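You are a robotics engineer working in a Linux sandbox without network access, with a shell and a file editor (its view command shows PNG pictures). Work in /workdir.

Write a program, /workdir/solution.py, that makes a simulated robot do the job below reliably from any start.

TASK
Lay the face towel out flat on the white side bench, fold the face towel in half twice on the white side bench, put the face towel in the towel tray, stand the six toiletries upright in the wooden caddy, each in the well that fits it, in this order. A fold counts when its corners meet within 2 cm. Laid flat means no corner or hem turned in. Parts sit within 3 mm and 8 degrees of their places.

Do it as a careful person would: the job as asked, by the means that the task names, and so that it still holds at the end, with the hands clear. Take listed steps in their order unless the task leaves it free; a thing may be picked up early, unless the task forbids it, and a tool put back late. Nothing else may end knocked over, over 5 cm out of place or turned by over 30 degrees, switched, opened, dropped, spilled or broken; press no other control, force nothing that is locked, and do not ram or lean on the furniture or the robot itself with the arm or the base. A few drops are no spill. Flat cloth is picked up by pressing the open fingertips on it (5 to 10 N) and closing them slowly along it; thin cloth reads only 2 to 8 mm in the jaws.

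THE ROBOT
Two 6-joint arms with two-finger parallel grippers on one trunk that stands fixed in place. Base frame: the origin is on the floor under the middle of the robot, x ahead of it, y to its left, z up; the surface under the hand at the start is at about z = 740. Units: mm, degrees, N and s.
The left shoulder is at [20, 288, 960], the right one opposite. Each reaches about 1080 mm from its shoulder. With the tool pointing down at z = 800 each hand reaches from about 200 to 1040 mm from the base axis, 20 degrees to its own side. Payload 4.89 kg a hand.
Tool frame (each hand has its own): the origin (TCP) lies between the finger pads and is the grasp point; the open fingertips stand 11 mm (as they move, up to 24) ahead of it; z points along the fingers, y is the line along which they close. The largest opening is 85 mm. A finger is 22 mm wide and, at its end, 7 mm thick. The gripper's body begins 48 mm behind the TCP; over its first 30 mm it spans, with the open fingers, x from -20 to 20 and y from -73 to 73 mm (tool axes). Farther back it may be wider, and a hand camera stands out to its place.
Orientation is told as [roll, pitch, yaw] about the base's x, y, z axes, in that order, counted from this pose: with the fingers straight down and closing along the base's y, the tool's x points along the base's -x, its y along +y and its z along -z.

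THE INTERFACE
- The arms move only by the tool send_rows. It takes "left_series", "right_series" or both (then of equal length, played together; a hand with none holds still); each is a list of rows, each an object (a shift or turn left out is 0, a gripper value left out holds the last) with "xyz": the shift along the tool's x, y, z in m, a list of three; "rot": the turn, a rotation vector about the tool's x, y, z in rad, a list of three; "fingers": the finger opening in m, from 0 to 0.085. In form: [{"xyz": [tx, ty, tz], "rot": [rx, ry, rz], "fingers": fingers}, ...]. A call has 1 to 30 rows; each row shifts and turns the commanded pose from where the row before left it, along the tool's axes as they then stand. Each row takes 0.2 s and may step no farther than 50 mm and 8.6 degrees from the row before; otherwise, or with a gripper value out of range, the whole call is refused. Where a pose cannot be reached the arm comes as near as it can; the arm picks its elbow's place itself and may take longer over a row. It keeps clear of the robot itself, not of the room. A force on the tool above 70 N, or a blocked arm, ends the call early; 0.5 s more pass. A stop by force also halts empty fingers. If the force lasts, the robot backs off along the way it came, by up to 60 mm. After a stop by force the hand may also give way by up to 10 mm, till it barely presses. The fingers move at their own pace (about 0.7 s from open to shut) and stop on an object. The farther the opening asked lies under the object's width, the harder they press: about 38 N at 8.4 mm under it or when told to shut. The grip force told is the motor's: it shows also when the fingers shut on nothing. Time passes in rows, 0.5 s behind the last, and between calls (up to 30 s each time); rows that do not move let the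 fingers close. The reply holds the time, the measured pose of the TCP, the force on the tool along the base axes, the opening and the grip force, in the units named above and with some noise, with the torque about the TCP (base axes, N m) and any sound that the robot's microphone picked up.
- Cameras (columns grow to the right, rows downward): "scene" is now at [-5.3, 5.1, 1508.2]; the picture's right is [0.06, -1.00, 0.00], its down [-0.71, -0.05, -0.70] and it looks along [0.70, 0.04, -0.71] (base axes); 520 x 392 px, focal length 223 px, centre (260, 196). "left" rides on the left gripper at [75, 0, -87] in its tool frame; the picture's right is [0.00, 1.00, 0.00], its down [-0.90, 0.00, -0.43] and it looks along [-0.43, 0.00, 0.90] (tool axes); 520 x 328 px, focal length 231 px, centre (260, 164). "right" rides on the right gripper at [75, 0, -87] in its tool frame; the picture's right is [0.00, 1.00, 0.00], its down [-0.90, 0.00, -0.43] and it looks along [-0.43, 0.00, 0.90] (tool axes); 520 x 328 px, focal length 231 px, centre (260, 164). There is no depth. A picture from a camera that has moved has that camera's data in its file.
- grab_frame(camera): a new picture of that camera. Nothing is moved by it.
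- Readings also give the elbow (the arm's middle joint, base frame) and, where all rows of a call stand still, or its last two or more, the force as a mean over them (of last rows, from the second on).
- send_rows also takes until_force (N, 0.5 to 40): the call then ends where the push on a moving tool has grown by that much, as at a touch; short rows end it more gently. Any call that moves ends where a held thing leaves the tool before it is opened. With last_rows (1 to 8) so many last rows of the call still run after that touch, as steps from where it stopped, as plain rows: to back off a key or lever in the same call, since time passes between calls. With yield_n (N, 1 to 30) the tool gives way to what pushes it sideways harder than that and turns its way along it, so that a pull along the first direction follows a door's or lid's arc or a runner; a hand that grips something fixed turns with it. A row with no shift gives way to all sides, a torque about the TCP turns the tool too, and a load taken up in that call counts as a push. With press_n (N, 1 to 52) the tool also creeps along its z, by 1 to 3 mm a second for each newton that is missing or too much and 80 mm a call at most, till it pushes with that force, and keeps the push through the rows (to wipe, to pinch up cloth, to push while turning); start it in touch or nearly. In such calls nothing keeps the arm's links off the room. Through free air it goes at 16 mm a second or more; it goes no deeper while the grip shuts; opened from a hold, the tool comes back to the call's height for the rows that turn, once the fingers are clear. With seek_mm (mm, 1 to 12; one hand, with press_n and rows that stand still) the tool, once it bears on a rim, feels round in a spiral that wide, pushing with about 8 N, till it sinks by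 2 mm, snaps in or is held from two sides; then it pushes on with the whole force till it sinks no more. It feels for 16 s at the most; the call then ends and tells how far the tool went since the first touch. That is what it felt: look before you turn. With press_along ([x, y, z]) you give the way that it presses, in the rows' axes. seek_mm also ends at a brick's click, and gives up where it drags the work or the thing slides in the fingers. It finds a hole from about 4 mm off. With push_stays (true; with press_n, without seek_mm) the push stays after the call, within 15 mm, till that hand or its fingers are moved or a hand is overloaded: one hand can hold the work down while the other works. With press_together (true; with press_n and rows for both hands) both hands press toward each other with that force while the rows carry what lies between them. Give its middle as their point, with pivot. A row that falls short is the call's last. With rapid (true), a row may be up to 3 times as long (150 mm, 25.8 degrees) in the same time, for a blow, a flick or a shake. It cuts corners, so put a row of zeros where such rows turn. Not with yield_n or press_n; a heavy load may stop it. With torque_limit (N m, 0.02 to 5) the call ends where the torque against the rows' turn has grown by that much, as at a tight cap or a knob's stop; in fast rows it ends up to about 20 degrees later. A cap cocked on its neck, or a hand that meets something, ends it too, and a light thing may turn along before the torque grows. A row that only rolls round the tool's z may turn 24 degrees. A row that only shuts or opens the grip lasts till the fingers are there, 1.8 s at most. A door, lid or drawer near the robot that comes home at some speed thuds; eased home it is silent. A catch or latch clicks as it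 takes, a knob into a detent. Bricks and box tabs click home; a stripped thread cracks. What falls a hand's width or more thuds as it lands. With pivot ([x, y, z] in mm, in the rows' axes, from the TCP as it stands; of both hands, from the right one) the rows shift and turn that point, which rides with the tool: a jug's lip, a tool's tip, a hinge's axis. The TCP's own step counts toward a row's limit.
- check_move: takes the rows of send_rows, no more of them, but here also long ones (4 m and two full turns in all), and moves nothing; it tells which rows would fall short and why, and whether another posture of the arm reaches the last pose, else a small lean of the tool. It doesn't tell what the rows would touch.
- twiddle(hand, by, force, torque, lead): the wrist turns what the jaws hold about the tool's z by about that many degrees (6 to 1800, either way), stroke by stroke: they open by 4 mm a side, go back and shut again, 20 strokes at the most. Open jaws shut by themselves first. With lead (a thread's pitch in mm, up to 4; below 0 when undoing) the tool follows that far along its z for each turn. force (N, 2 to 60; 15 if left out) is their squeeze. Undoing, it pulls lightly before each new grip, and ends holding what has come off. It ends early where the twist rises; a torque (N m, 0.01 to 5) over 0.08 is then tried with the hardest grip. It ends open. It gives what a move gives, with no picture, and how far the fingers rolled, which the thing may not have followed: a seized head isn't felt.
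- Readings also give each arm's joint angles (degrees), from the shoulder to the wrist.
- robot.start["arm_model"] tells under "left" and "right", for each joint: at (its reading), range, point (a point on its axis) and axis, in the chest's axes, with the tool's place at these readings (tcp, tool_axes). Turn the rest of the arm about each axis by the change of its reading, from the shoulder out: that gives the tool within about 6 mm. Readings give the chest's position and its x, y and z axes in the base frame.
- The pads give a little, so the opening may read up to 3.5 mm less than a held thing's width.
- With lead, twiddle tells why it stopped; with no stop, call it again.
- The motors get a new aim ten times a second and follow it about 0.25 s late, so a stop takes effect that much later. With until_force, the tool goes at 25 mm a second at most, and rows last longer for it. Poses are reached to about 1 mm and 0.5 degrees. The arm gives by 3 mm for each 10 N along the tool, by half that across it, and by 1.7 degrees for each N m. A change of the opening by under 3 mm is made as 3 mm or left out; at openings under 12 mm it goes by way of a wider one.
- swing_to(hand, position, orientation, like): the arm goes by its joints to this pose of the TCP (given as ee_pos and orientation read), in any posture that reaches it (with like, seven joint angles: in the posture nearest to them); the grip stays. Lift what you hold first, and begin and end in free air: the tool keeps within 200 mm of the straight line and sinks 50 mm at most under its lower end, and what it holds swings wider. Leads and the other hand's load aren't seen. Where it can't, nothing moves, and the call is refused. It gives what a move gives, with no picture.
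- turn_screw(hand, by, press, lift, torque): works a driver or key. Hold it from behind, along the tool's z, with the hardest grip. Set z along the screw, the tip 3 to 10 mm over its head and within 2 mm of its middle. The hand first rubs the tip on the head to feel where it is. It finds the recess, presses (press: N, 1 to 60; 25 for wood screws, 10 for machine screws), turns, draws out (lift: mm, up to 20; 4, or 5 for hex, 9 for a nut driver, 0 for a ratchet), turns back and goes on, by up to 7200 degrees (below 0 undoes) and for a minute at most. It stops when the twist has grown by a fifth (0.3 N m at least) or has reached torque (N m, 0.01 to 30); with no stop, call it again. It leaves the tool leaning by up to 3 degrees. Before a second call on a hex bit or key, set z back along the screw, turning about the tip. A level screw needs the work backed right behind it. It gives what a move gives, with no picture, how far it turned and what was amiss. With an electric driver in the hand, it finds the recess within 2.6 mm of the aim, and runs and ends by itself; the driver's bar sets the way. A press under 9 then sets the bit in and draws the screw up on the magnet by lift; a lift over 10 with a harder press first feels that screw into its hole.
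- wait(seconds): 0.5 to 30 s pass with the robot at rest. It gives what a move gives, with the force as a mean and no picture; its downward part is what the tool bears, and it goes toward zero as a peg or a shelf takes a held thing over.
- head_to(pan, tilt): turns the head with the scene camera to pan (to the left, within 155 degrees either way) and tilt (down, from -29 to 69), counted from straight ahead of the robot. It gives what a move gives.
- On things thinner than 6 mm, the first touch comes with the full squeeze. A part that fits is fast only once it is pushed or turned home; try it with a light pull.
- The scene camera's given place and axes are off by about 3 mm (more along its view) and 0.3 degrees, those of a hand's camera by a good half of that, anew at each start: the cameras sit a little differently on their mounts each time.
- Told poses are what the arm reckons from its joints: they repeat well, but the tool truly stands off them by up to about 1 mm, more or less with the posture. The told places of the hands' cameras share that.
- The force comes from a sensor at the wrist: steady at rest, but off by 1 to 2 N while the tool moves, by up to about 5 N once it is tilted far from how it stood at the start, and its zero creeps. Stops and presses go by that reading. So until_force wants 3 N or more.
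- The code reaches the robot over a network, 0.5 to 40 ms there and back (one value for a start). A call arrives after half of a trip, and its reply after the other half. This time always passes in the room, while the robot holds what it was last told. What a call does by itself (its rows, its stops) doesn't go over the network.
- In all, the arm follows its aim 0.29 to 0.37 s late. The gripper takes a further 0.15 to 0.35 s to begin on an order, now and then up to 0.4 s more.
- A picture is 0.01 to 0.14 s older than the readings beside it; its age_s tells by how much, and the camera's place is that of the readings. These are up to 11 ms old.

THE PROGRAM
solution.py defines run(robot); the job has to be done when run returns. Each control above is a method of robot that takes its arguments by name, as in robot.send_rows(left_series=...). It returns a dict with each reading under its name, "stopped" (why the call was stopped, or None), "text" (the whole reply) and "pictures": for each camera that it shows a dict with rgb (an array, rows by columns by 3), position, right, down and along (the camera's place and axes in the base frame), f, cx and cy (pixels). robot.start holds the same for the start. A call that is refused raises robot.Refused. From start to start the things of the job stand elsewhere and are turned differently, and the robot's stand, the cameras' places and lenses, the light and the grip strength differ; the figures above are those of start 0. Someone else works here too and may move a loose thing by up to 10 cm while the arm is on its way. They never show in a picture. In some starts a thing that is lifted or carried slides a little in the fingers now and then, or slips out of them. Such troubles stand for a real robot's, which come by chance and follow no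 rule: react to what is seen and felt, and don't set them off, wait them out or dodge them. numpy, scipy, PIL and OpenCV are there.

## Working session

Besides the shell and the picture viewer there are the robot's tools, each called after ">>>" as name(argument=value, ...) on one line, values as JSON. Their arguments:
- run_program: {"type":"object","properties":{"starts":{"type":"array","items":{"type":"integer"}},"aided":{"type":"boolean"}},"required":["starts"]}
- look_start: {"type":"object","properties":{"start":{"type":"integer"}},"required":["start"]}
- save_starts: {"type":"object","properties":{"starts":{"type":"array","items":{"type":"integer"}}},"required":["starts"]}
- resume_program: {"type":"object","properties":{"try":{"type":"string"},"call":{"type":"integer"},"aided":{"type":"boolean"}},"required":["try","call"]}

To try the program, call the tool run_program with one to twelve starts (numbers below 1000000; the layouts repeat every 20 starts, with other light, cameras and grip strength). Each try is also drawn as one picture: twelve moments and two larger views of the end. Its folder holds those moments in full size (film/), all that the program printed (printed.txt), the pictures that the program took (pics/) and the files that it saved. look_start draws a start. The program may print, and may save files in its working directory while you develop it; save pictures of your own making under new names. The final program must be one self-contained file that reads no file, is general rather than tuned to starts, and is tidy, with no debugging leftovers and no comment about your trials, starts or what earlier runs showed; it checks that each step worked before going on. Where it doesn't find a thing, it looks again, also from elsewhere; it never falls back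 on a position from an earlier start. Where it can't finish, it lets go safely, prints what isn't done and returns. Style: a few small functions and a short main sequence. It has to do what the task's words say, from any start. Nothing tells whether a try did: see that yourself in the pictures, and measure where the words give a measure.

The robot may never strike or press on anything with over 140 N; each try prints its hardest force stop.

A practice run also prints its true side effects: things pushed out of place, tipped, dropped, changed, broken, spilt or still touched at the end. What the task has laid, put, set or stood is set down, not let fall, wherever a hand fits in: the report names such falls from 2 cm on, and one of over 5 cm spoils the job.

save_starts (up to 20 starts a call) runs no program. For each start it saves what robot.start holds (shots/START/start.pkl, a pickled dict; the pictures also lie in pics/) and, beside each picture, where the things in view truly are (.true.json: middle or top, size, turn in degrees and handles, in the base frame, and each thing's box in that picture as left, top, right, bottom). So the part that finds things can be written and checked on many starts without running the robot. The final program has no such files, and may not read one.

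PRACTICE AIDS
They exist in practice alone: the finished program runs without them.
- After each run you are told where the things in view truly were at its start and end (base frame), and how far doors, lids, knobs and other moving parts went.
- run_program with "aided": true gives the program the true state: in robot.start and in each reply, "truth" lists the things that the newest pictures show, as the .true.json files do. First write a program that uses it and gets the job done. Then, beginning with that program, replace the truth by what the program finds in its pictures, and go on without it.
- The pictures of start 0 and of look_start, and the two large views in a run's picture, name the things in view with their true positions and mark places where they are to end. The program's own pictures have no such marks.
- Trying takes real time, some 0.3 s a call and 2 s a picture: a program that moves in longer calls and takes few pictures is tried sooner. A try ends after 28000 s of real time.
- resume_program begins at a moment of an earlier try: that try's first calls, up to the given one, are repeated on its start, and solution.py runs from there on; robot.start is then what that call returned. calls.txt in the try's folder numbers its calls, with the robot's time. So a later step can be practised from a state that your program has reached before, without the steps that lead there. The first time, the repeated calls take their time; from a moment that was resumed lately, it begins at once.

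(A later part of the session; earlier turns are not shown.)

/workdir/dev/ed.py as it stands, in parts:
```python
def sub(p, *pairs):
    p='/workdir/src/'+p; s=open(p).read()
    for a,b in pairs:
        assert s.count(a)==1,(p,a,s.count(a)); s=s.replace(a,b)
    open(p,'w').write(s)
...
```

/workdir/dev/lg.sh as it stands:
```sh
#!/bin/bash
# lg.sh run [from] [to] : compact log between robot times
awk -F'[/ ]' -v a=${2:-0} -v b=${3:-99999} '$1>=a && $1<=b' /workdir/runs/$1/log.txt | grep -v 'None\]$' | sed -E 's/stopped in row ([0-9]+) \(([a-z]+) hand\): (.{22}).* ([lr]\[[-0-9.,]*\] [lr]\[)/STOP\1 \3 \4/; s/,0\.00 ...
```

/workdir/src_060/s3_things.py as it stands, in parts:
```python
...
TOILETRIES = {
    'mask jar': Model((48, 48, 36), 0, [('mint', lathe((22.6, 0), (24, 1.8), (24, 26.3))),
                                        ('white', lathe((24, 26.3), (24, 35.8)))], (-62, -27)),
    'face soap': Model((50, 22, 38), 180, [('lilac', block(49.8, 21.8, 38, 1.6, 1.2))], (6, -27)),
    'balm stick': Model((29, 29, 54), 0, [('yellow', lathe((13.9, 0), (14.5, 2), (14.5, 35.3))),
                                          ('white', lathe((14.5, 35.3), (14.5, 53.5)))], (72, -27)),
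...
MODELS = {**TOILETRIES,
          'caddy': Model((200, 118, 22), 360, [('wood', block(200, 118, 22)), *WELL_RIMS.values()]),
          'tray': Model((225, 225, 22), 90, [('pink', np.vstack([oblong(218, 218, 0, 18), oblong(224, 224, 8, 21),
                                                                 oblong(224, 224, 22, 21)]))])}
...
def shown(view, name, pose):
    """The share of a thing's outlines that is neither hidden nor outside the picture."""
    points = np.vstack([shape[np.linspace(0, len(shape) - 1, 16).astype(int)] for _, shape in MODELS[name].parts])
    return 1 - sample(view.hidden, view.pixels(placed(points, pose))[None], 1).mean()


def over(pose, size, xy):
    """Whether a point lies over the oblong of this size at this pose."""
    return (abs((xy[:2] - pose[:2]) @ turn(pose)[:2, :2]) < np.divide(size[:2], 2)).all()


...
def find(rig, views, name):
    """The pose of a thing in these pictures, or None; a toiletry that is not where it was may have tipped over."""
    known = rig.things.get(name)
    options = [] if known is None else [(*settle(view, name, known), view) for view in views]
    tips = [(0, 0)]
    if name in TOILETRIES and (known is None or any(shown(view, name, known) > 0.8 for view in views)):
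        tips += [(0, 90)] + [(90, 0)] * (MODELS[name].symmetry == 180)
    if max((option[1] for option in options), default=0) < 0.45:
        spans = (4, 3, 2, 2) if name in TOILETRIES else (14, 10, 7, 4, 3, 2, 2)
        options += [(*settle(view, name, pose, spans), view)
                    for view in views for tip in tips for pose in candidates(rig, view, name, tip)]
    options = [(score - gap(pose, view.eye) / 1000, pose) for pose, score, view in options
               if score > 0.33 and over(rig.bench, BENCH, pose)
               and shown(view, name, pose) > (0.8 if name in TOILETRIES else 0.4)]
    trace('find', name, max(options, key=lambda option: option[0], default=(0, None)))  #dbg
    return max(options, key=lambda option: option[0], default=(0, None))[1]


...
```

```bash
cd /workdir; python3 - <<'E'
import sys; sys.path.insert(0,'dev')
from ed import *
sub('s3_things.py',("""    tips = [(0, 0)]
    if name in TOILETRIES and (known is None or any(shown(view, name, known) > 0.8 for view in views)):
        tips += [(0, 90)] + [(90, 0)] * (MODELS[name].symmetry == 180)
""","""    tips, least = [(0, 0)], 0.33
    if name in TOILETRIES and (known is None or any(shown(view, name, known) > 0.8 for view in views)):
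        tips += [(0, 90)] + [(90, 0)] * (MODELS[name].symmetry == 180)
    elif name in TOILETRIES:
        least = 0.55
"""),("if score > 0.33 and over(rig.bench","if score > least and over(rig.bench"))
E
dev/build.sh
```

```text
1568 solution.py
```

>>> run_program(starts=[204,205,206,207,210,213,215,216,220,223,229,239], aided=true)

```text
start 204: the program ran to its end; ended at 500 s after 308 calls; force stops 0; side effects: none; picture: runs/066_start204/film.png
truly, at the start (base frame, mm): face towel middle [739.0, -5.0, 763.0], its own corners [[849.0, 35.0, 745.0], [737.0, -40.0, 744.0], [785.0, -69.0, 751.0], [669.0, 133.0, 743.0]], 23% lying open; towel tray top [831.0, 295.0, 744.0], turned -89.0 degrees; wooden caddy middle [852.0, -218.0, 751.0], turned 82.0 degrees; toner bottle middle [737.0, -368.0, 782.0], turned -167.0 degrees; face oil bottle middle [600.0, -412.0, 777.0], turned 85.0 degrees; mask brush middle [716.0, -302.0, 779.0], turned -171.0 degrees; mask jar middle [551.0, -208.0, 758.0], turned 18.0 degrees; wrapped face soap middle [854.0, -398.0, 759.0], turned 85.0 degrees; balm stick middle [664.0, -462.0, 767.0], turned 125.0 degrees; pink pyjama shorts middle [621.0, -616.0, 781.0], its own corners (two of the hem, then the upper outer ends) [[577.0, -601.0, 745.0], [585.0, -712.0, 746.0], [698.0, -716.0, 745.0], [721.0, -587.0, 747.0]], the middle of its top edge [650.0, -682.0, 745.0], 17% lying open; towel tray middle [831.0, 295.0, 751.0], turned -89.0 degrees; washing basket middle [625.0, -636.0, 780.0], turned -90.0 degrees
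truly, at the end (base frame, mm): face towel middle [829.0, 296.0, 756.0], its own corners [[890.0, 204.0, 763.0], [893.0, 207.0, 756.0], [890.0, 209.0, 747.0], [888.0, 217.0, 772.0]], 26% lying open; white side bench top [748.0, -10.0, 740.0], turned 90.0 degrees; towel tray top [832.0, 295.0, 744.0], turned -88.0 degrees; wooden caddy middle [852.0, -218.0, 751.0], turned 82.0 degrees; toner bottle middle [812.0, -281.0, 791.0], turned -136.0 degrees; face oil bottle middle [821.0, -216.0, 786.0], turned 82.0 degrees; mask brush middle [832.0, -148.0, 788.0], turned -97.0 degrees; mask jar middle [870.0, -284.0, 767.0], turned 17.0 degrees; wrapped face soap middle [880.0, -217.0, 768.0], turned 82.0 degrees; balm stick middle [889.0, -151.0, 776.0], turned -114.0 degrees; pink pyjama shorts middle [621.0, -616.0, 781.0], its own corners (two of the hem, then the upper outer ends) [[577.0, -601.0, 745.0], [585.0, -712.0, 746.0], [698.0, -716.0, 745.0], [721.0, -587.0, 747.0]], the middle of its top edge [650.0, -682.0, 745.0], 17% lying open; washing basket middle [625.0, -636.0, 780.0], turned -90.0 degrees
truly, parts that move: light switch rocker turns from -7 (shut) to 7 (open) degrees: 7 at the start, 7 to 7 on the way, 7 at the end; door lever turns from 0 (shut) to 40 (open) degrees: -0 at the start, -0 to -0 on the way, -0 at the end; brown carton left wall turns from 90 (shut) to 0 (open) degrees: 2 at the start, 2 to 2 on the way, 2 at the end; brown carton left bottom flap turns from 90 (shut) to 0 (open) degrees: 0 at the start, 0 to 0 on the way, 0 at the end

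start 205: the program ran to its end; ended at 754 s after 472 calls; force stops 0; side effects: none; picture: runs/066_start205/film.png
truly, at the start (base frame, mm): face towel middle [722.0, 146.0, 764.0], its own corners [[765.0, 256.0, 743.0], [738.0, 124.0, 742.0], [797.0, 161.0, 753.0], [582.0, 192.0, 743.0]], 23% lying open; white side bench top [797.0, 90.0, 740.0], turned 90.0 degrees; towel tray top [852.0, 427.0, 744.0], turned -95.0 degrees; wooden caddy middle [861.0, -177.0, 751.0], turned 47.0 degrees; toner bottle middle [629.0, -190.0, 782.0], turned 90.0 degrees; face oil bottle middle [668.0, -247.0, 777.0], turned -163.0 degrees; mask brush middle [893.0, -328.0, 779.0], turned 154.0 degrees; mask jar middle [729.0, -344.0, 758.0], turned 43.0 degrees; wrapped face soap middle [604.0, -323.0, 759.0], turned 164.0 degrees; balm stick middle [618.0, -380.0, 767.0], turned 48.0 degrees; pink pyjama shorts middle [671.0, -516.0, 781.0], its own corners (two of the hem, then the upper outer ends) [[627.0, -501.0, 745.0], [635.0, -612.0, 746.0], [748.0, -616.0, 745.0], [770.0, -487.0, 747.0]], the middle of its top edge [699.0, -582.0, 745.0], 17% lying open; washing basket middle [675.0, -536.0, 780.0], turned -90.0 degrees
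truly, at the end (base frame, mm): face towel middle [852.0, 429.0, 757.0], its own corners [[916.0, 345.0, 752.0], [913.0, 337.0, 758.0], [922.0, 350.0, 766.0], [919.0, 347.0, 747.0]], 27% lying open; white side bench top [797.0, 90.0, 740.0], turned 90.0 degrees; towel tray top [850.0, 426.0, 744.0], turned -95.0 degrees; wooden caddy middle [861.0, -177.0, 751.0], turned 47.0 degrees; toner bottle middle [793.0, -207.0, 791.0], turned 95.0 degrees; face oil bottle middle [837.0, -158.0, 786.0], turned -132.0 degrees; mask brush middle [883.0, -108.0, 788.0], turned 169.0 degrees; mask jar middle [839.0, -241.0, 767.0], turned 43.0 degrees; wrapped face soap middle [884.0, -191.0, 768.0], turned -133.0 degrees; balm stick middle [929.0, -143.0, 776.0], turned 158.0 degrees; pink pyjama shorts middle [671.0, -516.0, 781.0], its own corners (two of the hem, then the upper outer ends) [[627.0, -501.0, 745.0], [635.0, -612.0, 746.0], [748.0, -616.0, 745.0], [770.0, -487.0, 747.0]], the middle of its top edge [699.0, -582.0, 745.0], 17% lying open; washing basket middle [675.0, -536.0, 780.0], turned -90.0 degrees
truly, parts that move: light switch rocker turns from -7 (shut) to 7 (open) degrees: 7 at the start, 7 to 7 on the way, 7 at the end; door lever turns from 0 (shut) to 40 (open) degrees: -0 at the start, -0 to -0 on the way, -0 at the end; brown carton left wall turns from 90 (shut) to 0 (open) degrees: 2 at the start, 2 to 2 on the way, 2 at the end; brown carton left bottom flap turns from 90 (shut) to 0 (open) degrees: 0 at the start, 0 to 0 on the way, 0 at the end; brown carton front bottom flap turns from 90 (shut) to 0 (open) degrees: 0 at the start, 0 to 0 on the way, 0 at the end

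start 206: the program ran to its end; ended at 496 s after 321 calls; force stops 0; side effects: none; picture: runs/066_start206/film.png
truly, at the start (base frame, mm): face towel middle [741.0, 49.0, 762.0], its own corners [[815.0, 141.0, 744.0], [754.0, 17.0, 744.0], [810.0, 16.0, 756.0], [623.0, 145.0, 743.0]], 24% lying open; towel tray top [723.0, 373.0, 744.0], turned -78.0 degrees; wooden caddy middle [846.0, -322.0, 751.0], turned 32.0 degrees; toner bottle middle [593.0, -219.0, 782.0], turned -35.0 degrees; face oil bottle middle [672.0, -270.0, 777.0], turned -100.0 degrees; mask brush middle [537.0, -233.0, 779.0], turned -1.0 degrees; mask jar middle [526.0, -304.0, 758.0], turned -22.0 degrees; wrapped face soap middle [602.0, -315.0, 759.0], turned 36.0 degrees; balm stick middle [658.0, -377.0, 767.0], turned 2.0 degrees; pink pyjama shorts middle [621.0, -566.0, 781.0], its own corners (two of the hem, then the upper outer ends) [[577.0, -551.0, 745.0], [585.0, -662.0, 746.0], [698.0, -666.0, 745.0], [721.0, -537.0, 747.0]], the middle of its top edge [649.0, -632.0, 745.0], 17% lying open; washing basket middle [625.0, -586.0, 780.0], turned -90.0 degrees; towel tray middle [723.0, 373.0, 751.0], turned -78.0 degrees
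truly, at the end (base frame, mm): face towel middle [723.0, 378.0, 756.0], its own corners [[800.0, 300.0, 760.0], [806.0, 312.0, 755.0], [804.0, 312.0, 747.0], [806.0, 313.0, 767.0]], 27% lying open; white side bench top [747.0, 40.0, 740.0], turned 90.0 degrees; towel tray top [724.0, 373.0, 744.0], turned -79.0 degrees; wooden caddy middle [846.0, -322.0, 751.0], turned 32.0 degrees; toner bottle middle [771.0, -332.0, 791.0], turned -50.0 degrees; face oil bottle middle [828.0, -297.0, 786.0], turned -58.0 degrees; mask brush middle [886.0, -260.0, 788.0], turned -1.0 degrees; mask jar middle [808.0, -378.0, 767.0], turned -54.0 degrees; wrapped face soap middle [866.0, -342.0, 768.0], turned 32.0 degrees; balm stick middle [922.0, -307.0, 776.0], turned -13.0 degrees; pink pyjama shorts middle [621.0, -566.0, 781.0], its own corners (two of the hem, then the upper outer ends) [[577.0, -551.0, 745.0], [585.0, -662.0, 746.0], [698.0, -666.0, 745.0], [721.0, -537.0, 747.0]], the middle of its top edge [649.0, -632.0, 745.0], 17% lying open; washing basket middle [625.0, -586.0, 780.0], turned -90.0 degrees; towel tray middle [724.0, 373.0, 751.0], turned -79.0 degrees
truly, parts that move: light switch rocker turns from -7 (shut) to 7 (open) degrees: 7 at the start, 7 to 7 on the way, 7 at the end; door lever turns from 0 (shut) to 40 (open) degrees: -0 at the start, -0 to -0 on the way, -0 at the end; brown carton left wall turns from 90 (shut) to 0 (open) degrees: 2 at the start, 2 to 2 on the way, 2 at the end; brown carton left top flap turns from 90 (shut) to 0 (open) degrees: 0 at the start, 0 to 0 on the way, 0 at the end; brown carton front top flap turns from 90 (shut) to 0 (open) degrees: 0 at the start, 0 to 0 on the way, 0 at the end

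start 207: the program ran to its end; ended at 498 s after 309 calls; force stops 0; side effects: none; picture: runs/066_start207/film.png
truly, at the start (base frame, mm): face towel middle [678.0, -12.0, 766.0], its own corners [[757.0, 77.0, 743.0], [684.0, -37.0, 743.0], [747.0, -10.0, 773.0], [566.0, 74.0, 743.0]], 25% lying open; white side bench top [698.0, -60.0, 740.0], turned 90.0 degrees; towel tray top [670.0, 278.0, 744.0], turned -78.0 degrees; wooden caddy middle [762.0, -312.0, 751.0], turned 165.0 degrees; toner bottle middle [579.0, -326.0, 782.0], turned -68.0 degrees; face oil bottle middle [499.0, -507.0, 777.0], turned -144.0 degrees; mask brush middle [832.0, -506.0, 779.0], turned -12.0 degrees; mask jar middle [582.0, -499.0, 758.0], turned -124.0 degrees; wrapped face soap middle [492.0, -271.0, 759.0], turned 135.0 degrees; balm stick middle [572.0, -396.0, 767.0], turned 121.0 degrees; towel tray middle [670.0, 278.0, 751.0], turned -78.0 degrees; light switch rocker middle [935.0, 250.0, 1143.0], turned to 7.0 degrees (shut -7.0, open 7.0); pink pyjama shorts middle [571.0, -666.0, 781.0], its own corners (two of the hem, then the upper outer ends) [[527.0, -651.0, 745.0], [535.0, -762.0, 746.0], [648.0, -766.0, 745.0], [671.0, -637.0, 747.0]], the middle of its top edge [600.0, -732.0, 745.0], 17% lying open; washing basket middle [575.0, -686.0, 780.0], turned -90.0 degrees
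truly, at the end (base frame, mm): face towel middle [668.0, 278.0, 756.0], its own corners [[744.0, 203.0, 759.0], [751.0, 208.0, 756.0], [748.0, 208.0, 747.0], [749.0, 213.0, 768.0]], 26% lying open; white side bench top [698.0, -60.0, 740.0], turned 90.0 degrees; towel tray top [670.0, 278.0, 744.0], turned -78.0 degrees; wooden caddy middle [762.0, -312.0, 751.0], turned 165.0 degrees; toner bottle middle [821.0, -359.0, 791.0], turned -128.0 degrees; face oil bottle middle [757.0, -342.0, 786.0], turned -104.0 degrees; mask brush middle [690.0, -325.0, 788.0], turned 94.0 degrees; mask jar middle [829.0, -302.0, 767.0], turned -124.0 degrees; wrapped face soap middle [763.0, -284.0, 768.0], turned 166.0 degrees; balm stick middle [699.0, -269.0, 776.0], turned 76.0 degrees; pink pyjama shorts middle [571.0, -666.0, 781.0], its own corners (two of the hem, then the upper outer ends) [[527.0, -651.0, 745.0], [535.0, -762.0, 746.0], [648.0, -766.0, 745.0], [671.0, -637.0, 747.0]], the middle of its top edge [600.0, -732.0, 745.0], 17% lying open; washing basket middle [575.0, -686.0, 780.0], turned -90.0 degrees; towel tray middle [670.0, 278.0, 751.0], turned -78.0 degrees
truly, parts that move: light switch rocker turns from -7 (shut) to 7 (open) degrees: 7 at the start, 7 to 7 on the way, 7 at the end; door lever turns from 0 (shut) to 40 (open) degrees: -0 at the start, -0 to -0 on the way, -0 at the end; brown carton left top flap turns from 90 (shut) to 0 (open) degrees: 0 at the start, 0 to 0 on the way, 0 at the end; brown carton left wall turns from 90 (shut) to 0 (open) degrees: 2 at the start, 2 to 2 on the way, 2 at the end; brown carton left bottom flap turns from 90 (shut) to 0 (open) degrees: 0 at the start, 0 to 0 on the way, 0 at the end

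start 210: the program ran to its end; ended at 558 s after 333 calls; force stops 0; side effects: none; picture: runs/066_start210/film.png
truly, at the start (base frame, mm): face towel middle [755.0, -46.0, 762.0], its own corners [[835.0, 38.0, 744.0], [767.0, -83.0, 743.0], [831.0, -65.0, 751.0], [647.0, 58.0, 743.0]], 24% lying open; white side bench top [847.0, -60.0, 740.0], turned 90.0 degrees; towel tray top [842.0, 269.0, 744.0], turned -88.0 degrees; wooden caddy middle [968.0, -467.0, 751.0], turned 4.0 degrees; toner bottle middle [734.0, -400.0, 782.0], turned -139.0 degrees; face oil bottle middle [786.0, -501.0, 777.0], turned -141.0 degrees; mask brush middle [792.0, -250.0, 779.0], turned 4.0 degrees; mask jar middle [998.0, -251.0, 758.0], turned -150.0 degrees; wrapped face soap middle [650.0, -478.0, 759.0], turned 25.0 degrees; balm stick middle [721.0, -256.0, 767.0], turned 110.0 degrees
truly, at the end (base frame, mm): face towel middle [844.0, 268.0, 756.0], its own corners [[911.0, 182.0, 758.0], [913.0, 193.0, 768.0], [909.0, 186.0, 747.0], [911.0, 185.0, 753.0]], 26% lying open; white side bench top [847.0, -60.0, 740.0], turned 90.0 degrees; towel tray top [842.0, 268.0, 744.0], turned -88.0 degrees; wooden caddy middle [968.0, -467.0, 751.0], turned 4.0 degrees; toner bottle middle [898.0, -442.0, 791.0], turned 176.0 degrees; face oil bottle middle [964.0, -437.0, 786.0], turned -86.0 degrees; mask brush middle [1032.0, -432.0, 788.0], turned 5.0 degrees; mask jar middle [908.0, -499.0, 767.0], turned -165.0 degrees; wrapped face soap middle [975.0, -495.0, 768.0], turned 4.0 degrees; balm stick middle [1041.0, -490.0, 776.0], turned 110.0 degrees; pink pyjama shorts middle [721.0, -666.0, 781.0], its own corners (two of the hem, then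 the upper outer ends) [[677.0, -651.0, 745.0], [685.0, -762.0, 746.0], [798.0, -766.0, 745.0], [820.0, -637.0, 747.0]], the middle of its top edge [749.0, -732.0, 745.0], 17% lying open; washing basket middle [725.0, -686.0, 780.0], turned -90.0 degrees
truly, parts that move: door lever turns from 0 (shut) to 40 (open) degrees: -0 at the start, -0 to -0 on the way, -0 at the end; light switch rocker turns from -7 (shut) to 7 (open) degrees: 7 at the start, 7 to 7 on the way, 7 at the end; brown carton left top flap turns from 90 (shut) to 0 (open) degrees: 0 at the start, 0 to 0 on the way, 0 at the end; brown carton left wall turns from 90 (shut) to 0 (open) degrees: 2 at the start, 2 to 2 on the way, 2 at the end; brown carton left bottom flap turns from 90 (shut) to 0 (open) degrees: 0 at the start, 0 to 0 on the way, 0 at the end; brown carton front bottom flap turns from 90 (shut) to 0 (open) degrees: 0 at the start, 0 to 0 on the way, 0 at the end

start 213: the program ran to its end; ended at 99 s after 66 calls; force stops 4, the hardest at 76 N; side effects: none; picture: runs/066_start213/film.png
truly, at the start (base frame, mm): face towel middle [783.0, 86.0, 766.0], its own corners [[856.0, 159.0, 762.0], [789.0, 67.0, 743.0], [851.0, 103.0, 750.0], [661.0, 159.0, 743.0]], 22% lying open; white side bench top [747.0, 40.0, 740.0], turned 90.0 degrees; towel tray top [725.0, 352.0, 744.0], turned -109.0 degrees; wooden caddy middle [825.0, -229.0, 751.0], turned -90.0 degrees; toner bottle middle [688.0, -228.0, 782.0], turned 62.0 degrees; face oil bottle middle [600.0, -281.0, 777.0], turned 65.0 degrees; mask brush middle [956.0, -222.0, 779.0], turned 146.0 degrees; mask jar middle [605.0, -343.0, 758.0], turned 180.0 degrees; wrapped face soap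 middle [530.0, -281.0, 759.0], turned 174.0 degrees; balm stick middle [618.0, -180.0, 767.0], turned 124.0 degrees; towel tray middle [725.0, 352.0, 751.0], turned -109.0 degrees; pink pyjama shorts middle [621.0, -566.0, 781.0], its own corners (two of the hem, then the upper outer ends) [[577.0, -551.0, 745.0], [585.0, -662.0, 746.0], [698.0, -666.0, 745.0], [720.0, -537.0, 747.0]], the middle of its top edge [649.0, -632.0, 745.0], 17% lying open; washing basket middle [625.0, -586.0, 780.0], turned -90.0 degrees
truly, at the end (base frame, mm): face towel middle [783.0, 86.0, 766.0], its own corners [[856.0, 159.0, 762.0], [789.0, 67.0, 743.0], [851.0, 103.0, 750.0], [661.0, 159.0, 743.0]], 22% lying open; white side bench top [747.0, 40.0, 740.0], turned 90.0 degrees; towel tray top [887.0, 428.0, 744.0], turned -90.0 degrees; wooden caddy middle [825.0, -229.0, 751.0], turned -90.0 degrees; toner bottle middle [688.0, -228.0, 782.0], turned 62.0 degrees; face oil bottle middle [600.0, -281.0, 777.0], turned 65.0 degrees; mask brush middle [956.0, -222.0, 779.0], turned 146.0 degrees; mask jar middle [605.0, -343.0, 758.0], turned 180.0 degrees; wrapped face soap middle [530.0, -281.0, 759.0], turned 174.0 degrees; balm stick middle [618.0, -180.0, 767.0], turned 124.0 degrees; pink pyjama shorts middle [621.0, -566.0, 781.0], its own corners (two of the hem, then the upper outer ends) [[577.0, -551.0, 745.0], [585.0, -662.0, 746.0], [698.0, -666.0, 745.0], [720.0, -537.0, 747.0]], the middle of its top edge [649.0, -632.0, 745.0], 17% lying open; washing basket middle [625.0, -586.0, 780.0], turned -90.0 degrees
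Stopped, as the tray does not slide. Not done: lay the towel flat, fold it twice and put it in the tray; stand the toiletries in the caddy

start 215: the program ran to its end; ended at 521 s after 317 calls; force stops 0; side effects: none; picture: runs/066_start215/film.png
truly, at the start (base frame, mm): face towel middle [656.0, 72.0, 765.0], its own corners [[706.0, 187.0, 745.0], [665.0, 50.0, 743.0], [725.0, 85.0, 754.0], [536.0, 151.0, 744.0]], 24% lying open; white side bench top [747.0, 40.0, 740.0], turned 90.0 degrees; towel tray top [776.0, 369.0, 744.0], turned -97.0 degrees; wooden caddy middle [870.0, -306.0, 751.0], turned 95.0 degrees; toner bottle middle [624.0, -200.0, 782.0], turned 151.0 degrees; face oil bottle middle [682.0, -352.0, 777.0], turned -86.0 degrees; mask brush middle [645.0, -307.0, 779.0], turned 174.0 degrees; mask jar middle [596.0, -379.0, 758.0], turned 121.0 degrees; wrapped face soap middle [552.0, -171.0, 759.0], turned -137.0 degrees; balm stick middle [734.0, -323.0, 767.0], turned 119.0 degrees; pink pyjama shorts middle [621.0, -566.0, 781.0], its own corners (two of the hem, then the upper outer ends) [[577.0, -551.0, 745.0], [585.0, -662.0, 746.0], [698.0, -666.0, 745.0], [721.0, -537.0, 747.0]], the middle of its top edge [649.0, -632.0, 745.0], 17% lying open; washing basket middle [625.0, -586.0, 780.0], turned -90.0 degrees; towel tray middle [776.0, 369.0, 751.0], turned -97.0 degrees
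truly, at the end (base frame, mm): face towel middle [778.0, 368.0, 756.0], its own corners [[829.0, 276.0, 747.0], [828.0, 274.0, 753.0], [826.0, 271.0, 760.0], [830.0, 280.0, 767.0]], 27% lying open; white side bench top [747.0, 40.0, 740.0], turned 90.0 degrees; towel tray top [778.0, 369.0, 744.0], turned -98.0 degrees; wooden caddy middle [870.0, -306.0, 751.0], turned 95.0 degrees; toner bottle middle [846.0, -376.0, 791.0], turned -164.0 degrees; face oil bottle middle [839.0, -311.0, 786.0], turned 5.0 degrees; mask brush middle [834.0, -242.0, 788.0], turned -126.0 degrees; mask jar middle [902.0, -365.0, 767.0], turned 121.0 degrees; wrapped face soap middle [896.0, -297.0, 768.0], turned 95.0 degrees; balm stick middle [890.0, -232.0, 776.0], turned 74.0 degrees; pink pyjama shorts middle [621.0, -566.0, 781.0], its own corners (two of the hem, then the upper outer ends) [[577.0, -551.0, 745.0], [585.0, -662.0, 746.0], [698.0, -666.0, 745.0], [721.0, -537.0, 747.0]], the middle of its top edge [649.0, -632.0, 745.0], 17% lying open; washing basket middle [625.0, -586.0, 780.0], turned -90.0 degrees; towel tray middle [778.0, 369.0, 751.0], turned -98.0 degrees
truly, parts that move: light switch rocker turns from -7 (shut) to 7 (open) degrees: 7 at the start, 7 to 7 on the way, 7 at the end; door lever turns from 0 (shut) to 40 (open) degrees: -0 at the start, -0 to -0 on the way, -0 at the end; brown carton left top flap turns from 90 (shut) to 0 (open) degrees: 0 at the start, 0 to 0 on the way, 0 at the end; brown carton left wall turns from 90 (shut) to 0 (open) degrees: 2 at the start, 2 to 2 on the way, 2 at the end

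start 216: the program ran to its end; ended at 524 s after 327 calls; force stops 0; side effects: none; picture: runs/066_start216/film.png
truly, at the start (base frame, mm): face towel middle [667.0, -45.0, 763.0], its own corners [[750.0, -23.0, 752.0], [672.0, -71.0, 743.0], [733.0, -68.0, 759.0], [577.0, 77.0, 743.0]], 23% lying open; white side bench top [748.0, -60.0, 740.0], turned 90.0 degrees; towel tray top [713.0, 237.0, 744.0], turned -73.0 degrees; wooden caddy middle [879.0, -317.0, 751.0], turned 40.0 degrees; toner bottle middle [643.0, -310.0, 782.0], turned 112.0 degrees; face oil bottle middle [729.0, -431.0, 777.0], turned -136.0 degrees; mask brush middle [559.0, -456.0, 779.0], turned 3.0 degrees; mask jar middle [558.0, -293.0, 758.0], turned 164.0 degrees; wrapped face soap middle [579.0, -398.0, 759.0], turned 168.0 degrees; balm stick middle [714.0, -318.0, 767.0], turned 106.0 degrees; towel tray middle [713.0, 237.0, 751.0], turned -73.0 degrees; pink pyjama shorts middle [621.0, -666.0, 781.0], its own corners (two of the hem, then the upper outer ends) [[577.0, -651.0, 745.0], [585.0, -762.0, 746.0], [698.0, -766.0, 745.0], [721.0, -637.0, 747.0]], the middle of its top edge [650.0, -732.0, 745.0], 17% lying open; washing basket middle [625.0, -686.0, 780.0], turned -90.0 degrees
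truly, at the end (base frame, mm): face towel middle [718.0, 236.0, 756.0], its own corners [[804.0, 170.0, 758.0], [802.0, 182.0, 765.0], [802.0, 173.0, 747.0], [805.0, 173.0, 753.0]], 26% lying open; white side bench top [748.0, -60.0, 740.0], turned 90.0 degrees; towel tray top [715.0, 236.0, 744.0], turned -72.0 degrees; wooden caddy middle [879.0, -317.0, 751.0], turned 40.0 degrees; toner bottle middle [807.0, -338.0, 791.0], turned 97.0 degrees; face oil bottle middle [856.0, -294.0, 786.0], turned -50.0 degrees; mask brush middle [910.0, -251.0, 788.0], turned 2.0 degrees; mask jar middle [849.0, -378.0, 767.0], turned 164.0 degrees; wrapped face soap middle [900.0, -334.0, 768.0], turned -140.0 degrees; balm stick middle [951.0, -292.0, 776.0], turned 148.0 degrees; pink pyjama shorts middle [621.0, -666.0, 781.0], its own corners (two of the hem, then the upper outer ends) [[577.0, -651.0, 745.0], [585.0, -762.0, 746.0], [698.0, -766.0, 745.0], [721.0, -637.0, 747.0]], the middle of its top edge [650.0, -732.0, 745.0], 17% lying open; washing basket middle [625.0, -686.0, 780.0], turned -90.0 degrees; towel tray middle [715.0, 236.0, 751.0], turned -72.0 degrees
truly, parts that move: door lever turns from 0 (shut) to 40 (open) degrees: -0 at the start, -0 to -0 on the way, -0 at the end; light switch rocker turns from -7 (shut) to 7 (open) degrees: 7 at the start, 7 to 7 on the way, 7 at the end; brown carton left wall turns from 90 (shut) to 0 (open) degrees: 2 at the start, 2 to 2 on the way, 2 at the end; brown carton left bottom flap turns from 90 (shut) to 0 (open) degrees: 0 at the start, 0 to 0 on the way, 0 at the end

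start 220: the program ran to its end; ended at 750 s after 461 calls; force stops 0; side effects: none; picture: runs/066_start220/film.png
truly, at the start (base frame, mm): face towel middle [755.0, 33.0, 764.0], its own corners [[835.0, 60.0, 752.0], [758.0, 10.0, 743.0], [824.0, 15.0, 755.0], [662.0, 151.0, 743.0]], 22% lying open; towel tray top [813.0, 336.0, 744.0], turned -90.0 degrees; wooden caddy middle [914.0, -158.0, 751.0], turned 141.0 degrees; toner bottle middle [694.0, -362.0, 782.0], turned 114.0 degrees; face oil bottle middle [873.0, -344.0, 777.0], turned 35.0 degrees; mask brush middle [637.0, -190.0, 779.0], turned -2.0 degrees; mask jar middle [715.0, -221.0, 758.0], turned -31.0 degrees; wrapped face soap middle [618.0, -365.0, 759.0], turned 55.0 degrees; balm stick middle [608.0, -255.0, 767.0], turned 39.0 degrees; pink pyjama shorts middle [671.0, -566.0, 781.0], its own corners (two of the hem, then the upper outer ends) [[627.0, -551.0, 745.0], [635.0, -662.0, 746.0], [748.0, -666.0, 745.0], [770.0, -537.0, 747.0]], the middle of its top edge [699.0, -632.0, 745.0], 17% lying open; towel tray middle [813.0, 336.0, 751.0], turned -90.0 degrees
truly, at the end (base frame, mm): face towel middle [812.0, 335.0, 756.0], its own corners [[875.0, 249.0, 760.0], [875.0, 253.0, 753.0], [884.0, 252.0, 747.0], [887.0, 260.0, 767.0]], 27% lying open; white side bench top [798.0, 40.0, 740.0], turned 90.0 degrees; towel tray top [815.0, 334.0, 744.0], turned -90.0 degrees; wooden caddy middle [914.0, -158.0, 751.0], turned 141.0 degrees; toner bottle middle [947.0, -225.0, 791.0], turned -156.0 degrees; face oil bottle middle [897.0, -183.0, 786.0], turned -38.0 degrees; mask brush middle [843.0, -141.0, 788.0], turned -2.0 degrees; mask jar middle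 [980.0, -175.0, 767.0], turned -47.0 degrees; wrapped face soap middle [926.0, -133.0, 768.0], turned -38.0 degrees; balm stick middle [875.0, -91.0, 776.0], turned 24.0 degrees; pink pyjama shorts middle [671.0, -566.0, 781.0], its own corners (two of the hem, then the upper outer ends) [[627.0, -551.0, 745.0], [635.0, -662.0, 746.0], [748.0, -666.0, 745.0], [770.0, -537.0, 747.0]], the middle of its top edge [699.0, -632.0, 745.0], 17% lying open; washing basket middle [675.0, -586.0, 780.0], turned -90.0 degrees
truly, parts that move: light switch rocker turns from -7 (shut) to 7 (open) degrees: 7 at the start, 7 to 7 on the way, 7 at the end; door lever turns from 0 (shut) to 40 (open) degrees: -0 at the start, -0 to -0 on the way, -0 at the end; brown carton left bottom flap turns from 90 (shut) to 0 (open) degrees: 0 at the start, 0 to 0 on the way, 0 at the end; brown carton front bottom flap turns from 90 (shut) to 0 (open) degrees: 0 at the start, 0 to 0 on the way, 0 at the end; brown carton left wall turns from 90 (shut) to 0 (open) degrees: 2 at the start, 2 to 2 on the way, 2 at the end

start 223: the program ran to its end; ended at 1050 s after 600 calls; force stops 0; side effects: none; picture: runs/066_start223/film.png
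truly, at the start (base frame, mm): face towel middle [696.0, 48.0, 763.0], its own corners [[782.0, 131.0, 745.0], [707.0, 14.0, 744.0], [763.0, 14.0, 758.0], [584.0, 152.0, 743.0]], 24% lying open; towel tray top [715.0, 317.0, 744.0], turned -93.0 degrees; wooden caddy middle [845.0, -333.0, 751.0], turned 69.0 degrees; toner bottle middle [554.0, -411.0, 782.0], turned 21.0 degrees; face oil bottle middle [548.0, -347.0, 777.0], turned -160.0 degrees; mask brush middle [714.0, -237.0, 779.0], turned -75.0 degrees; mask jar middle [673.0, -420.0, 758.0], turned 98.0 degrees; wrapped face soap middle [665.0, -162.0, 759.0], turned 151.0 degrees; balm stick middle [576.0, -176.0, 767.0], turned 95.0 degrees; pink pyjama shorts middle [621.0, -566.0, 781.0], its own corners (two of the hem, then the upper outer ends) [[577.0, -551.0, 745.0], [585.0, -662.0, 746.0], [698.0, -666.0, 745.0], [721.0, -537.0, 747.0]], the middle of its top edge [649.0, -632.0, 745.0], 17% lying open; washing basket middle [625.0, -586.0, 780.0], turned -90.0 degrees; towel tray middle [715.0, 317.0, 751.0], turned -93.0 degrees
truly, at the end (base frame, mm): face towel middle [723.0, 316.0, 756.0], its own corners [[795.0, 242.0, 753.0], [800.0, 242.0, 747.0], [802.0, 250.0, 766.0], [796.0, 239.0, 759.0]], 26% lying open; white side bench top [747.0, 40.0, 740.0], turned 90.0 degrees; towel tray top [717.0, 317.0, 744.0], turned -93.0 degrees; wooden caddy middle [845.0, -333.0, 751.0], turned 69.0 degrees; toner bottle middle [792.0, -385.0, 791.0], turned 126.0 degrees; face oil bottle middle [816.0, -324.0, 786.0], turned -111.0 degrees; mask brush middle [841.0, -260.0, 788.0], turned -45.0 degrees; mask jar middle [847.0, -401.0, 767.0], turned 128.0 degrees; wrapped face soap middle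 [873.0, -338.0, 768.0], turned -111.0 degrees; balm stick middle [896.0, -276.0, 776.0], turned 124.0 degrees; pink pyjama shorts middle [621.0, -566.0, 781.0], its own corners (two of the hem, then the upper outer ends) [[577.0, -551.0, 745.0], [585.0, -662.0, 746.0], [698.0, -666.0, 745.0], [721.0, -537.0, 747.0]], the middle of its top edge [649.0, -632.0, 745.0], 17% lying open; washing basket middle [625.0, -586.0, 780.0], turned -90.0 degrees; towel tray middle [717.0, 317.0, 751.0], turned -93.0 degrees
truly, parts that move: light switch rocker turns from -7 (shut) to 7 (open) degrees: 7 at the start, 7 to 7 on the way, 7 at the end; door lever turns from 0 (shut) to 40 (open) degrees: -0 at the start, -0 to -0 on the way, -0 at the end; brown carton left wall turns from 90 (shut) to 0 (open) degrees: 2 at the start, 2 to 2 on the way, 2 at the end; brown carton left bottom flap turns from 90 (shut) to 0 (open) degrees: 0 at the start, 0 to 0 on the way, 0 at the end; brown carton front bottom flap turns from 90 (shut) to 0 (open) degrees: 0 at the start, 0 to 0 on the way, 0 at the end

start 229: the program ran to its end; ended at 512 s after 315 calls; force stops 0; side effects: none; picture: runs/066_start229/film.png
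truly, at the start (base frame, mm): face towel middle [692.0, -17.0, 762.0], its own corners [[791.0, 45.0, 746.0], [694.0, -43.0, 743.0], [760.0, -49.0, 743.0], [599.0, 102.0, 743.0]], 24% lying open; white side bench top [747.0, 40.0, 740.0], turned 90.0 degrees; towel tray top [663.0, 314.0, 744.0], turned -90.0 degrees; wooden caddy middle [896.0, -308.0, 751.0], turned 117.0 degrees; toner bottle middle [618.0, -180.0, 782.0], turned -67.0 degrees; face oil bottle middle [652.0, -275.0, 777.0], turned -135.0 degrees; mask brush middle [586.0, -403.0, 779.0], turned 77.0 degrees; mask jar middle [583.0, -313.0, 758.0], turned 26.0 degrees; wrapped face soap middle [726.0, -381.0, 759.0], turned 16.0 degrees; balm stick middle [748.0, -222.0, 767.0], turned -11.0 degrees; pink pyjama shorts middle [621.0, -566.0, 781.0], its own corners (two of the hem, then the upper outer ends) [[577.0, -551.0, 745.0], [585.0, -662.0, 746.0], [698.0, -666.0, 745.0], [720.0, -537.0, 747.0]], the middle of its top edge [649.0, -632.0, 745.0], 17% lying open; washing basket middle [625.0, -586.0, 780.0], turned -90.0 degrees; towel tray middle [663.0, 314.0, 751.0], turned -90.0 degrees
truly, at the end (base frame, mm): face towel middle [666.0, 318.0, 757.0], its own corners [[734.0, 230.0, 760.0], [727.0, 239.0, 753.0], [736.0, 239.0, 747.0], [731.0, 240.0, 766.0]], 26% lying open; white side bench top [747.0, 40.0, 740.0], turned 90.0 degrees; towel tray top [664.0, 315.0, 744.0], turned -90.0 degrees; wooden caddy middle [896.0, -308.0, 751.0], turned 117.0 degrees; toner bottle middle [900.0, -383.0, 791.0], turned -172.0 degrees; face oil bottle middle [870.0, -323.0, 786.0], turned -63.0 degrees; mask brush middle [839.0, -263.0, 788.0], turned -147.0 degrees; mask jar middle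 [949.0, -352.0, 767.0], turned 26.0 degrees; wrapped face soap middle [918.0, -290.0, 768.0], turned -63.0 degrees; balm stick middle [888.0, -231.0, 776.0], turned -26.0 degrees; pink pyjama shorts middle [621.0, -566.0, 781.0], its own corners (two of the hem, then the upper outer ends) [[577.0, -551.0, 745.0], [585.0, -662.0, 746.0], [698.0, -666.0, 745.0], [720.0, -537.0, 747.0]], the middle of its top edge [649.0, -632.0, 745.0], 17% lying open; washing basket middle [625.0, -586.0, 780.0], turned -90.0 degrees; towel tray middle [664.0, 315.0, 751.0], turned -90.0 degrees
truly, parts that move: light switch rocker turns from -7 (shut) to 7 (open) degrees: 7 at the start, 7 to 7 on the way, 7 at the end; door lever turns from 0 (shut) to 40 (open) degrees: -0 at the start, -0 to -0 on the way, -0 at the end; brown carton left wall turns from 90 (shut) to 0 (open) degrees: 2 at the start, 2 to 2 on the way, 2 at the end; brown carton front top flap turns from 90 (shut) to 0 (open) degrees: 0 at the start, 0 to 0 on the way, 0 at the end; brown carton front bottom flap turns from 90 (shut) to 0 (open) degrees: 0 at the start, 0 to 0 on the way, 0 at the end; brown carton left bottom flap turns from 90 (shut) to 0 (open) degrees: 0 at the start, 0 to 0 on the way, 0 at the end

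start 239: the program ran to its end; ended at 517 s after 312 calls; force stops 0; side effects: none; picture: runs/066_start239/film.png
truly, at the start (base frame, mm): face towel middle [765.0, 71.0, 765.0], its own corners [[869.0, 120.0, 744.0], [766.0, 39.0, 743.0], [812.0, 10.0, 749.0], [678.0, 178.0, 770.0]], 23% lying open; white side bench top [747.0, 40.0, 740.0], turned 90.0 degrees; towel tray top [777.0, 300.0, 744.0], turned -85.0 degrees; wooden caddy middle [828.0, -260.0, 751.0], turned -90.0 degrees; toner bottle middle [782.0, -404.0, 782.0], turned 18.0 degrees; face oil bottle middle [663.0, -301.0, 777.0], turned -178.0 degrees; mask brush middle [933.0, -290.0, 779.0], turned -51.0 degrees; mask jar middle [571.0, -351.0, 758.0], turned -107.0 degrees; wrapped face soap middle [714.0, -168.0, 759.0], turned -97.0 degrees; balm stick middle [564.0, -221.0, 767.0], turned -25.0 degrees; pink pyjama shorts middle [621.0, -566.0, 781.0], its own corners (two of the hem, then the upper outer ends) [[577.0, -551.0, 745.0], [585.0, -662.0, 746.0], [698.0, -666.0, 745.0], [721.0, -537.0, 747.0]], the middle of its top edge [649.0, -632.0, 745.0], 17% lying open; washing basket middle [625.0, -586.0, 780.0], turned -90.0 degrees; towel tray middle [777.0, 300.0, 751.0], turned -85.0 degrees
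truly, at the end (base frame, mm): face towel middle [779.0, 301.0, 756.0], its own corners [[858.0, 230.0, 753.0], [854.0, 221.0, 760.0], [859.0, 235.0, 766.0], [855.0, 228.0, 747.0]], 27% lying open; white side bench top [747.0, 40.0, 740.0], turned 90.0 degrees; towel tray top [777.0, 301.0, 744.0], turned -85.0 degrees; wooden caddy middle [828.0, -260.0, 751.0], turned -90.0 degrees; toner bottle middle [859.0, -192.0, 791.0], turned 139.0 degrees; face oil bottle middle [859.0, -258.0, 786.0], turned -179.0 degrees; mask brush middle [860.0, -325.0, 788.0], turned -6.0 degrees; mask jar middle [802.0, -199.0, 767.0], turned -106.0 degrees; wrapped face soap middle [801.0, -266.0, 768.0], turned 90.0 degrees; balm stick middle [801.0, -332.0, 776.0], turned 15.0 degrees; pink pyjama shorts middle [621.0, -566.0, 781.0], its own corners (two of the hem, then the upper outer ends) [[577.0, -551.0, 745.0], [585.0, -662.0, 746.0], [698.0, -666.0, 745.0], [721.0, -537.0, 747.0]], the middle of its top edge [649.0, -632.0, 745.0], 17% lying open; washing basket middle [625.0, -586.0, 780.0], turned -90.0 degrees; towel tray middle [777.0, 301.0, 751.0], turned -85.0 degrees
truly, parts that move: light switch rocker turns from -7 (shut) to 7 (open) degrees: 7 at the start, 7 to 7 on the way, 7 at the end; door lever turns from 0 (shut) to 40 (open) degrees: -0 at the start, -0 to -0 on the way, -0 at the end; brown carton left wall turns from 90 (shut) to 0 (open) degrees: 2 at the start, 2 to 2 on the way, 2 at the end
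```

```bash
cd /workdir; dev/lg.sh 066_start213 0 60 | grep -v 'find \(mask\|face\|balm\|toner\)' | cut -c1-150; grep -h ' bench ' runs/06[56]_*/log.txt runs/045*/log.txt | cut -d' ' -f3 | tr '\n' ' '
```

```text
0 look 0 scene
2 move None l[770,256,1080,0,10.0,0] r[770,-204,1080,0,10.0,0] l[-0.67,-0.36,0.70] r[-0.57,0.74,0.70]
2 look 1 left
2 look 2 right
2 bench [799,43.1,740,0,0,0.07]
3 move None l[729,203,1080,0,10.0,0] r[730,-257,1080,0,10.0,0] l[1.2,1.00,-1.1] r[0.40,0.50,-1.3]
3 look 3 left
3 look 4 right
3 find caddy [0.79,[824,-232,740,0,0,270]]
3 find tray [0.82,[726,350,740,0,0,70.9]]
10 move None l[789,373,1080,0,10.0,0] r[790,-117,1080,1.1,7.5,0.16] l[-1.4,-0.37,0.40] r[-0.64,-1.2,-0.10]
10 look 5 left
10 look 6 right
10 find caddy [0.75,[824,-229,740,0,0,270]]
10 find tray [0.95,[727,352,740,0,0,70.9]]
14 move None l[659,143,1080,0,10.0,0] r[660,-387,1080,0,10.0,0] l[1.4,-0.12,-0.40] r[2.2,1.8,-0.20]
14 look 7 left
14 look 8 right
14 find caddy [0.65,[824,-231,740,0,0,270]]
14 find tray [0.68,[726,351,740,0,0,71.0]]
16 move None l[839,273,1080,-0.52,7.3,-0.08] r[840,-317,1080,0.18,8.6,0.03] l[0.21,0.57,-0.50] r[0.04,0.67,-1.7]
16 look 9 left
16 look 10 right
16 find caddy [0.85,[823,-231,740,0,0,270]]
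16 find tray [0.86,[727,351,740,0,0,70.8]]
16 travel 10.1 1
19 move None l[727,351,950,0,0,-75.0] l[-0.18,0.61,1.1]
20 look 11 left
20 find tray [0.90,[725,351,740,0,0,70.9]]
20 travel 211 1
23 move None l[727,351,950,0,0,0] l[-0.08,-0.09,-0.90]
24 look 12 left
24 find tray [0.90,[727,351,740,0,0,70.9]]
24 travel 212 1
26 move None l[727,351,950,0,0,75.0] l[-0.08,-0.19,0.10]
27 look 13 left
27 find tray [0.91,[727,353,740,0,0,70.9]]
27 calibrate left [0.57,0.72,1.0,726,352] [-0.02,-0.03,-0.20,-0.01,0.05,-0.06,0.02,-0.02,0.26]
30 move None l[770,352,990,0,10.0,0] l[0.20,0.39,0.30]
31 look 14 left
31 find tray [0.95,[726,352,740,0,0,70.9]]
31 tray [726,352,740,0,0,70.9] [916,436,740,0,0,0.07]
31 travel 110 2
36 move None l[622,388,801,0,0,-109] l[-0.15,0.48,-0.43]
37 move None l[622,388,776,0,0,-109] l[0.05,-0.92,0.47]
43 move STOP13 the force on the tool  l[806,436,776,0,0,-89.9] l[-28.3,-7.2,0.37]
46 move None l[778,429,857,-4.4,-0.40,-90.0] l[-1.6,-0.40,-0.10]
49 move None l[770,352,990,0,10.0,0] l[-1.5,0.06,0.90]
50 look 15 left
50 find tray [0.78,[888,427,740,0,0,-0.17]]
50 tray [888,427,740,0,0,-0.17] [916,436,740,0,0,0.07]
50 travel 112 2
53 move None l[777,427,801,0,0,-90.2] l[-0.46,-0.12,-0.13]
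55 move None l[777,427,776,0,0,-90.2] l[0.44,0.18,-0.43]
58 move STOP3 the force on the tool  l[806,436,776,0,0,-89.9] l[-28.6,-8.9,-0.53]
60 move None l[776,427,856,-3.6,-0.40,-90.0] l[0.00,0,-0.60]
[794,42.6,740,0.00,0.00,-0.24] [692,-53.9,740,0.00,0.00,-0.05] [743,139,740,0.00,0.00,-0.09] [744,44.8,740,0.00,0.00,-0.24] [795,90.2,740,0.00,0.00,-0.27] [743,46.0,740,0.00,0.00,-0.38] [744,-5.8,740,0.00,0.00,0.39] [795,89.3,740,0.00,0.00,-0.19] [799,41.7,740,0.00,0.00,0.44] [795,93.5,740,0.00,0.00,-0.24] [744,40.5,740,0.00,0.00,0.25] [753,34.2,740,0.00,0.00,-0.07] [746,-8.3,740,0.00,0.00,-0.23] [790,96.5,740,0.00,0.00,0.14] [747,41.6,740,0.00,0.00,-0.03] [691,-55.1,740,0.00,0.00,0.21] [842,-54.2,740,0.00,0.00,0.11] [799,43.1,740,0.00,0.00,0.07] [746,42.2,740,0.00,0.00,-0.38] [744,-54.3,740,0.00,0.00,-0.01] [794,42.9,740,0.00,0.00,0.21] [745,46.7,740,0.00,0.00,0.03] [744,41.9,740,0.00,0.00,-0.08] [750,45.0,740,0.00,0.00,-0.03] [694,-57.7,740,0.00,0.00,-0.07] [741,132,740,0.00,0.00,0.25] [741,-3.8,740,0.00,0.00,0.31] [794,95.1,740,0.00,0.00,-0.23] [749,42.4,740,0.00,0.00,0.14] [690,-58.0,740,0.00,0.00,0.08] 
```

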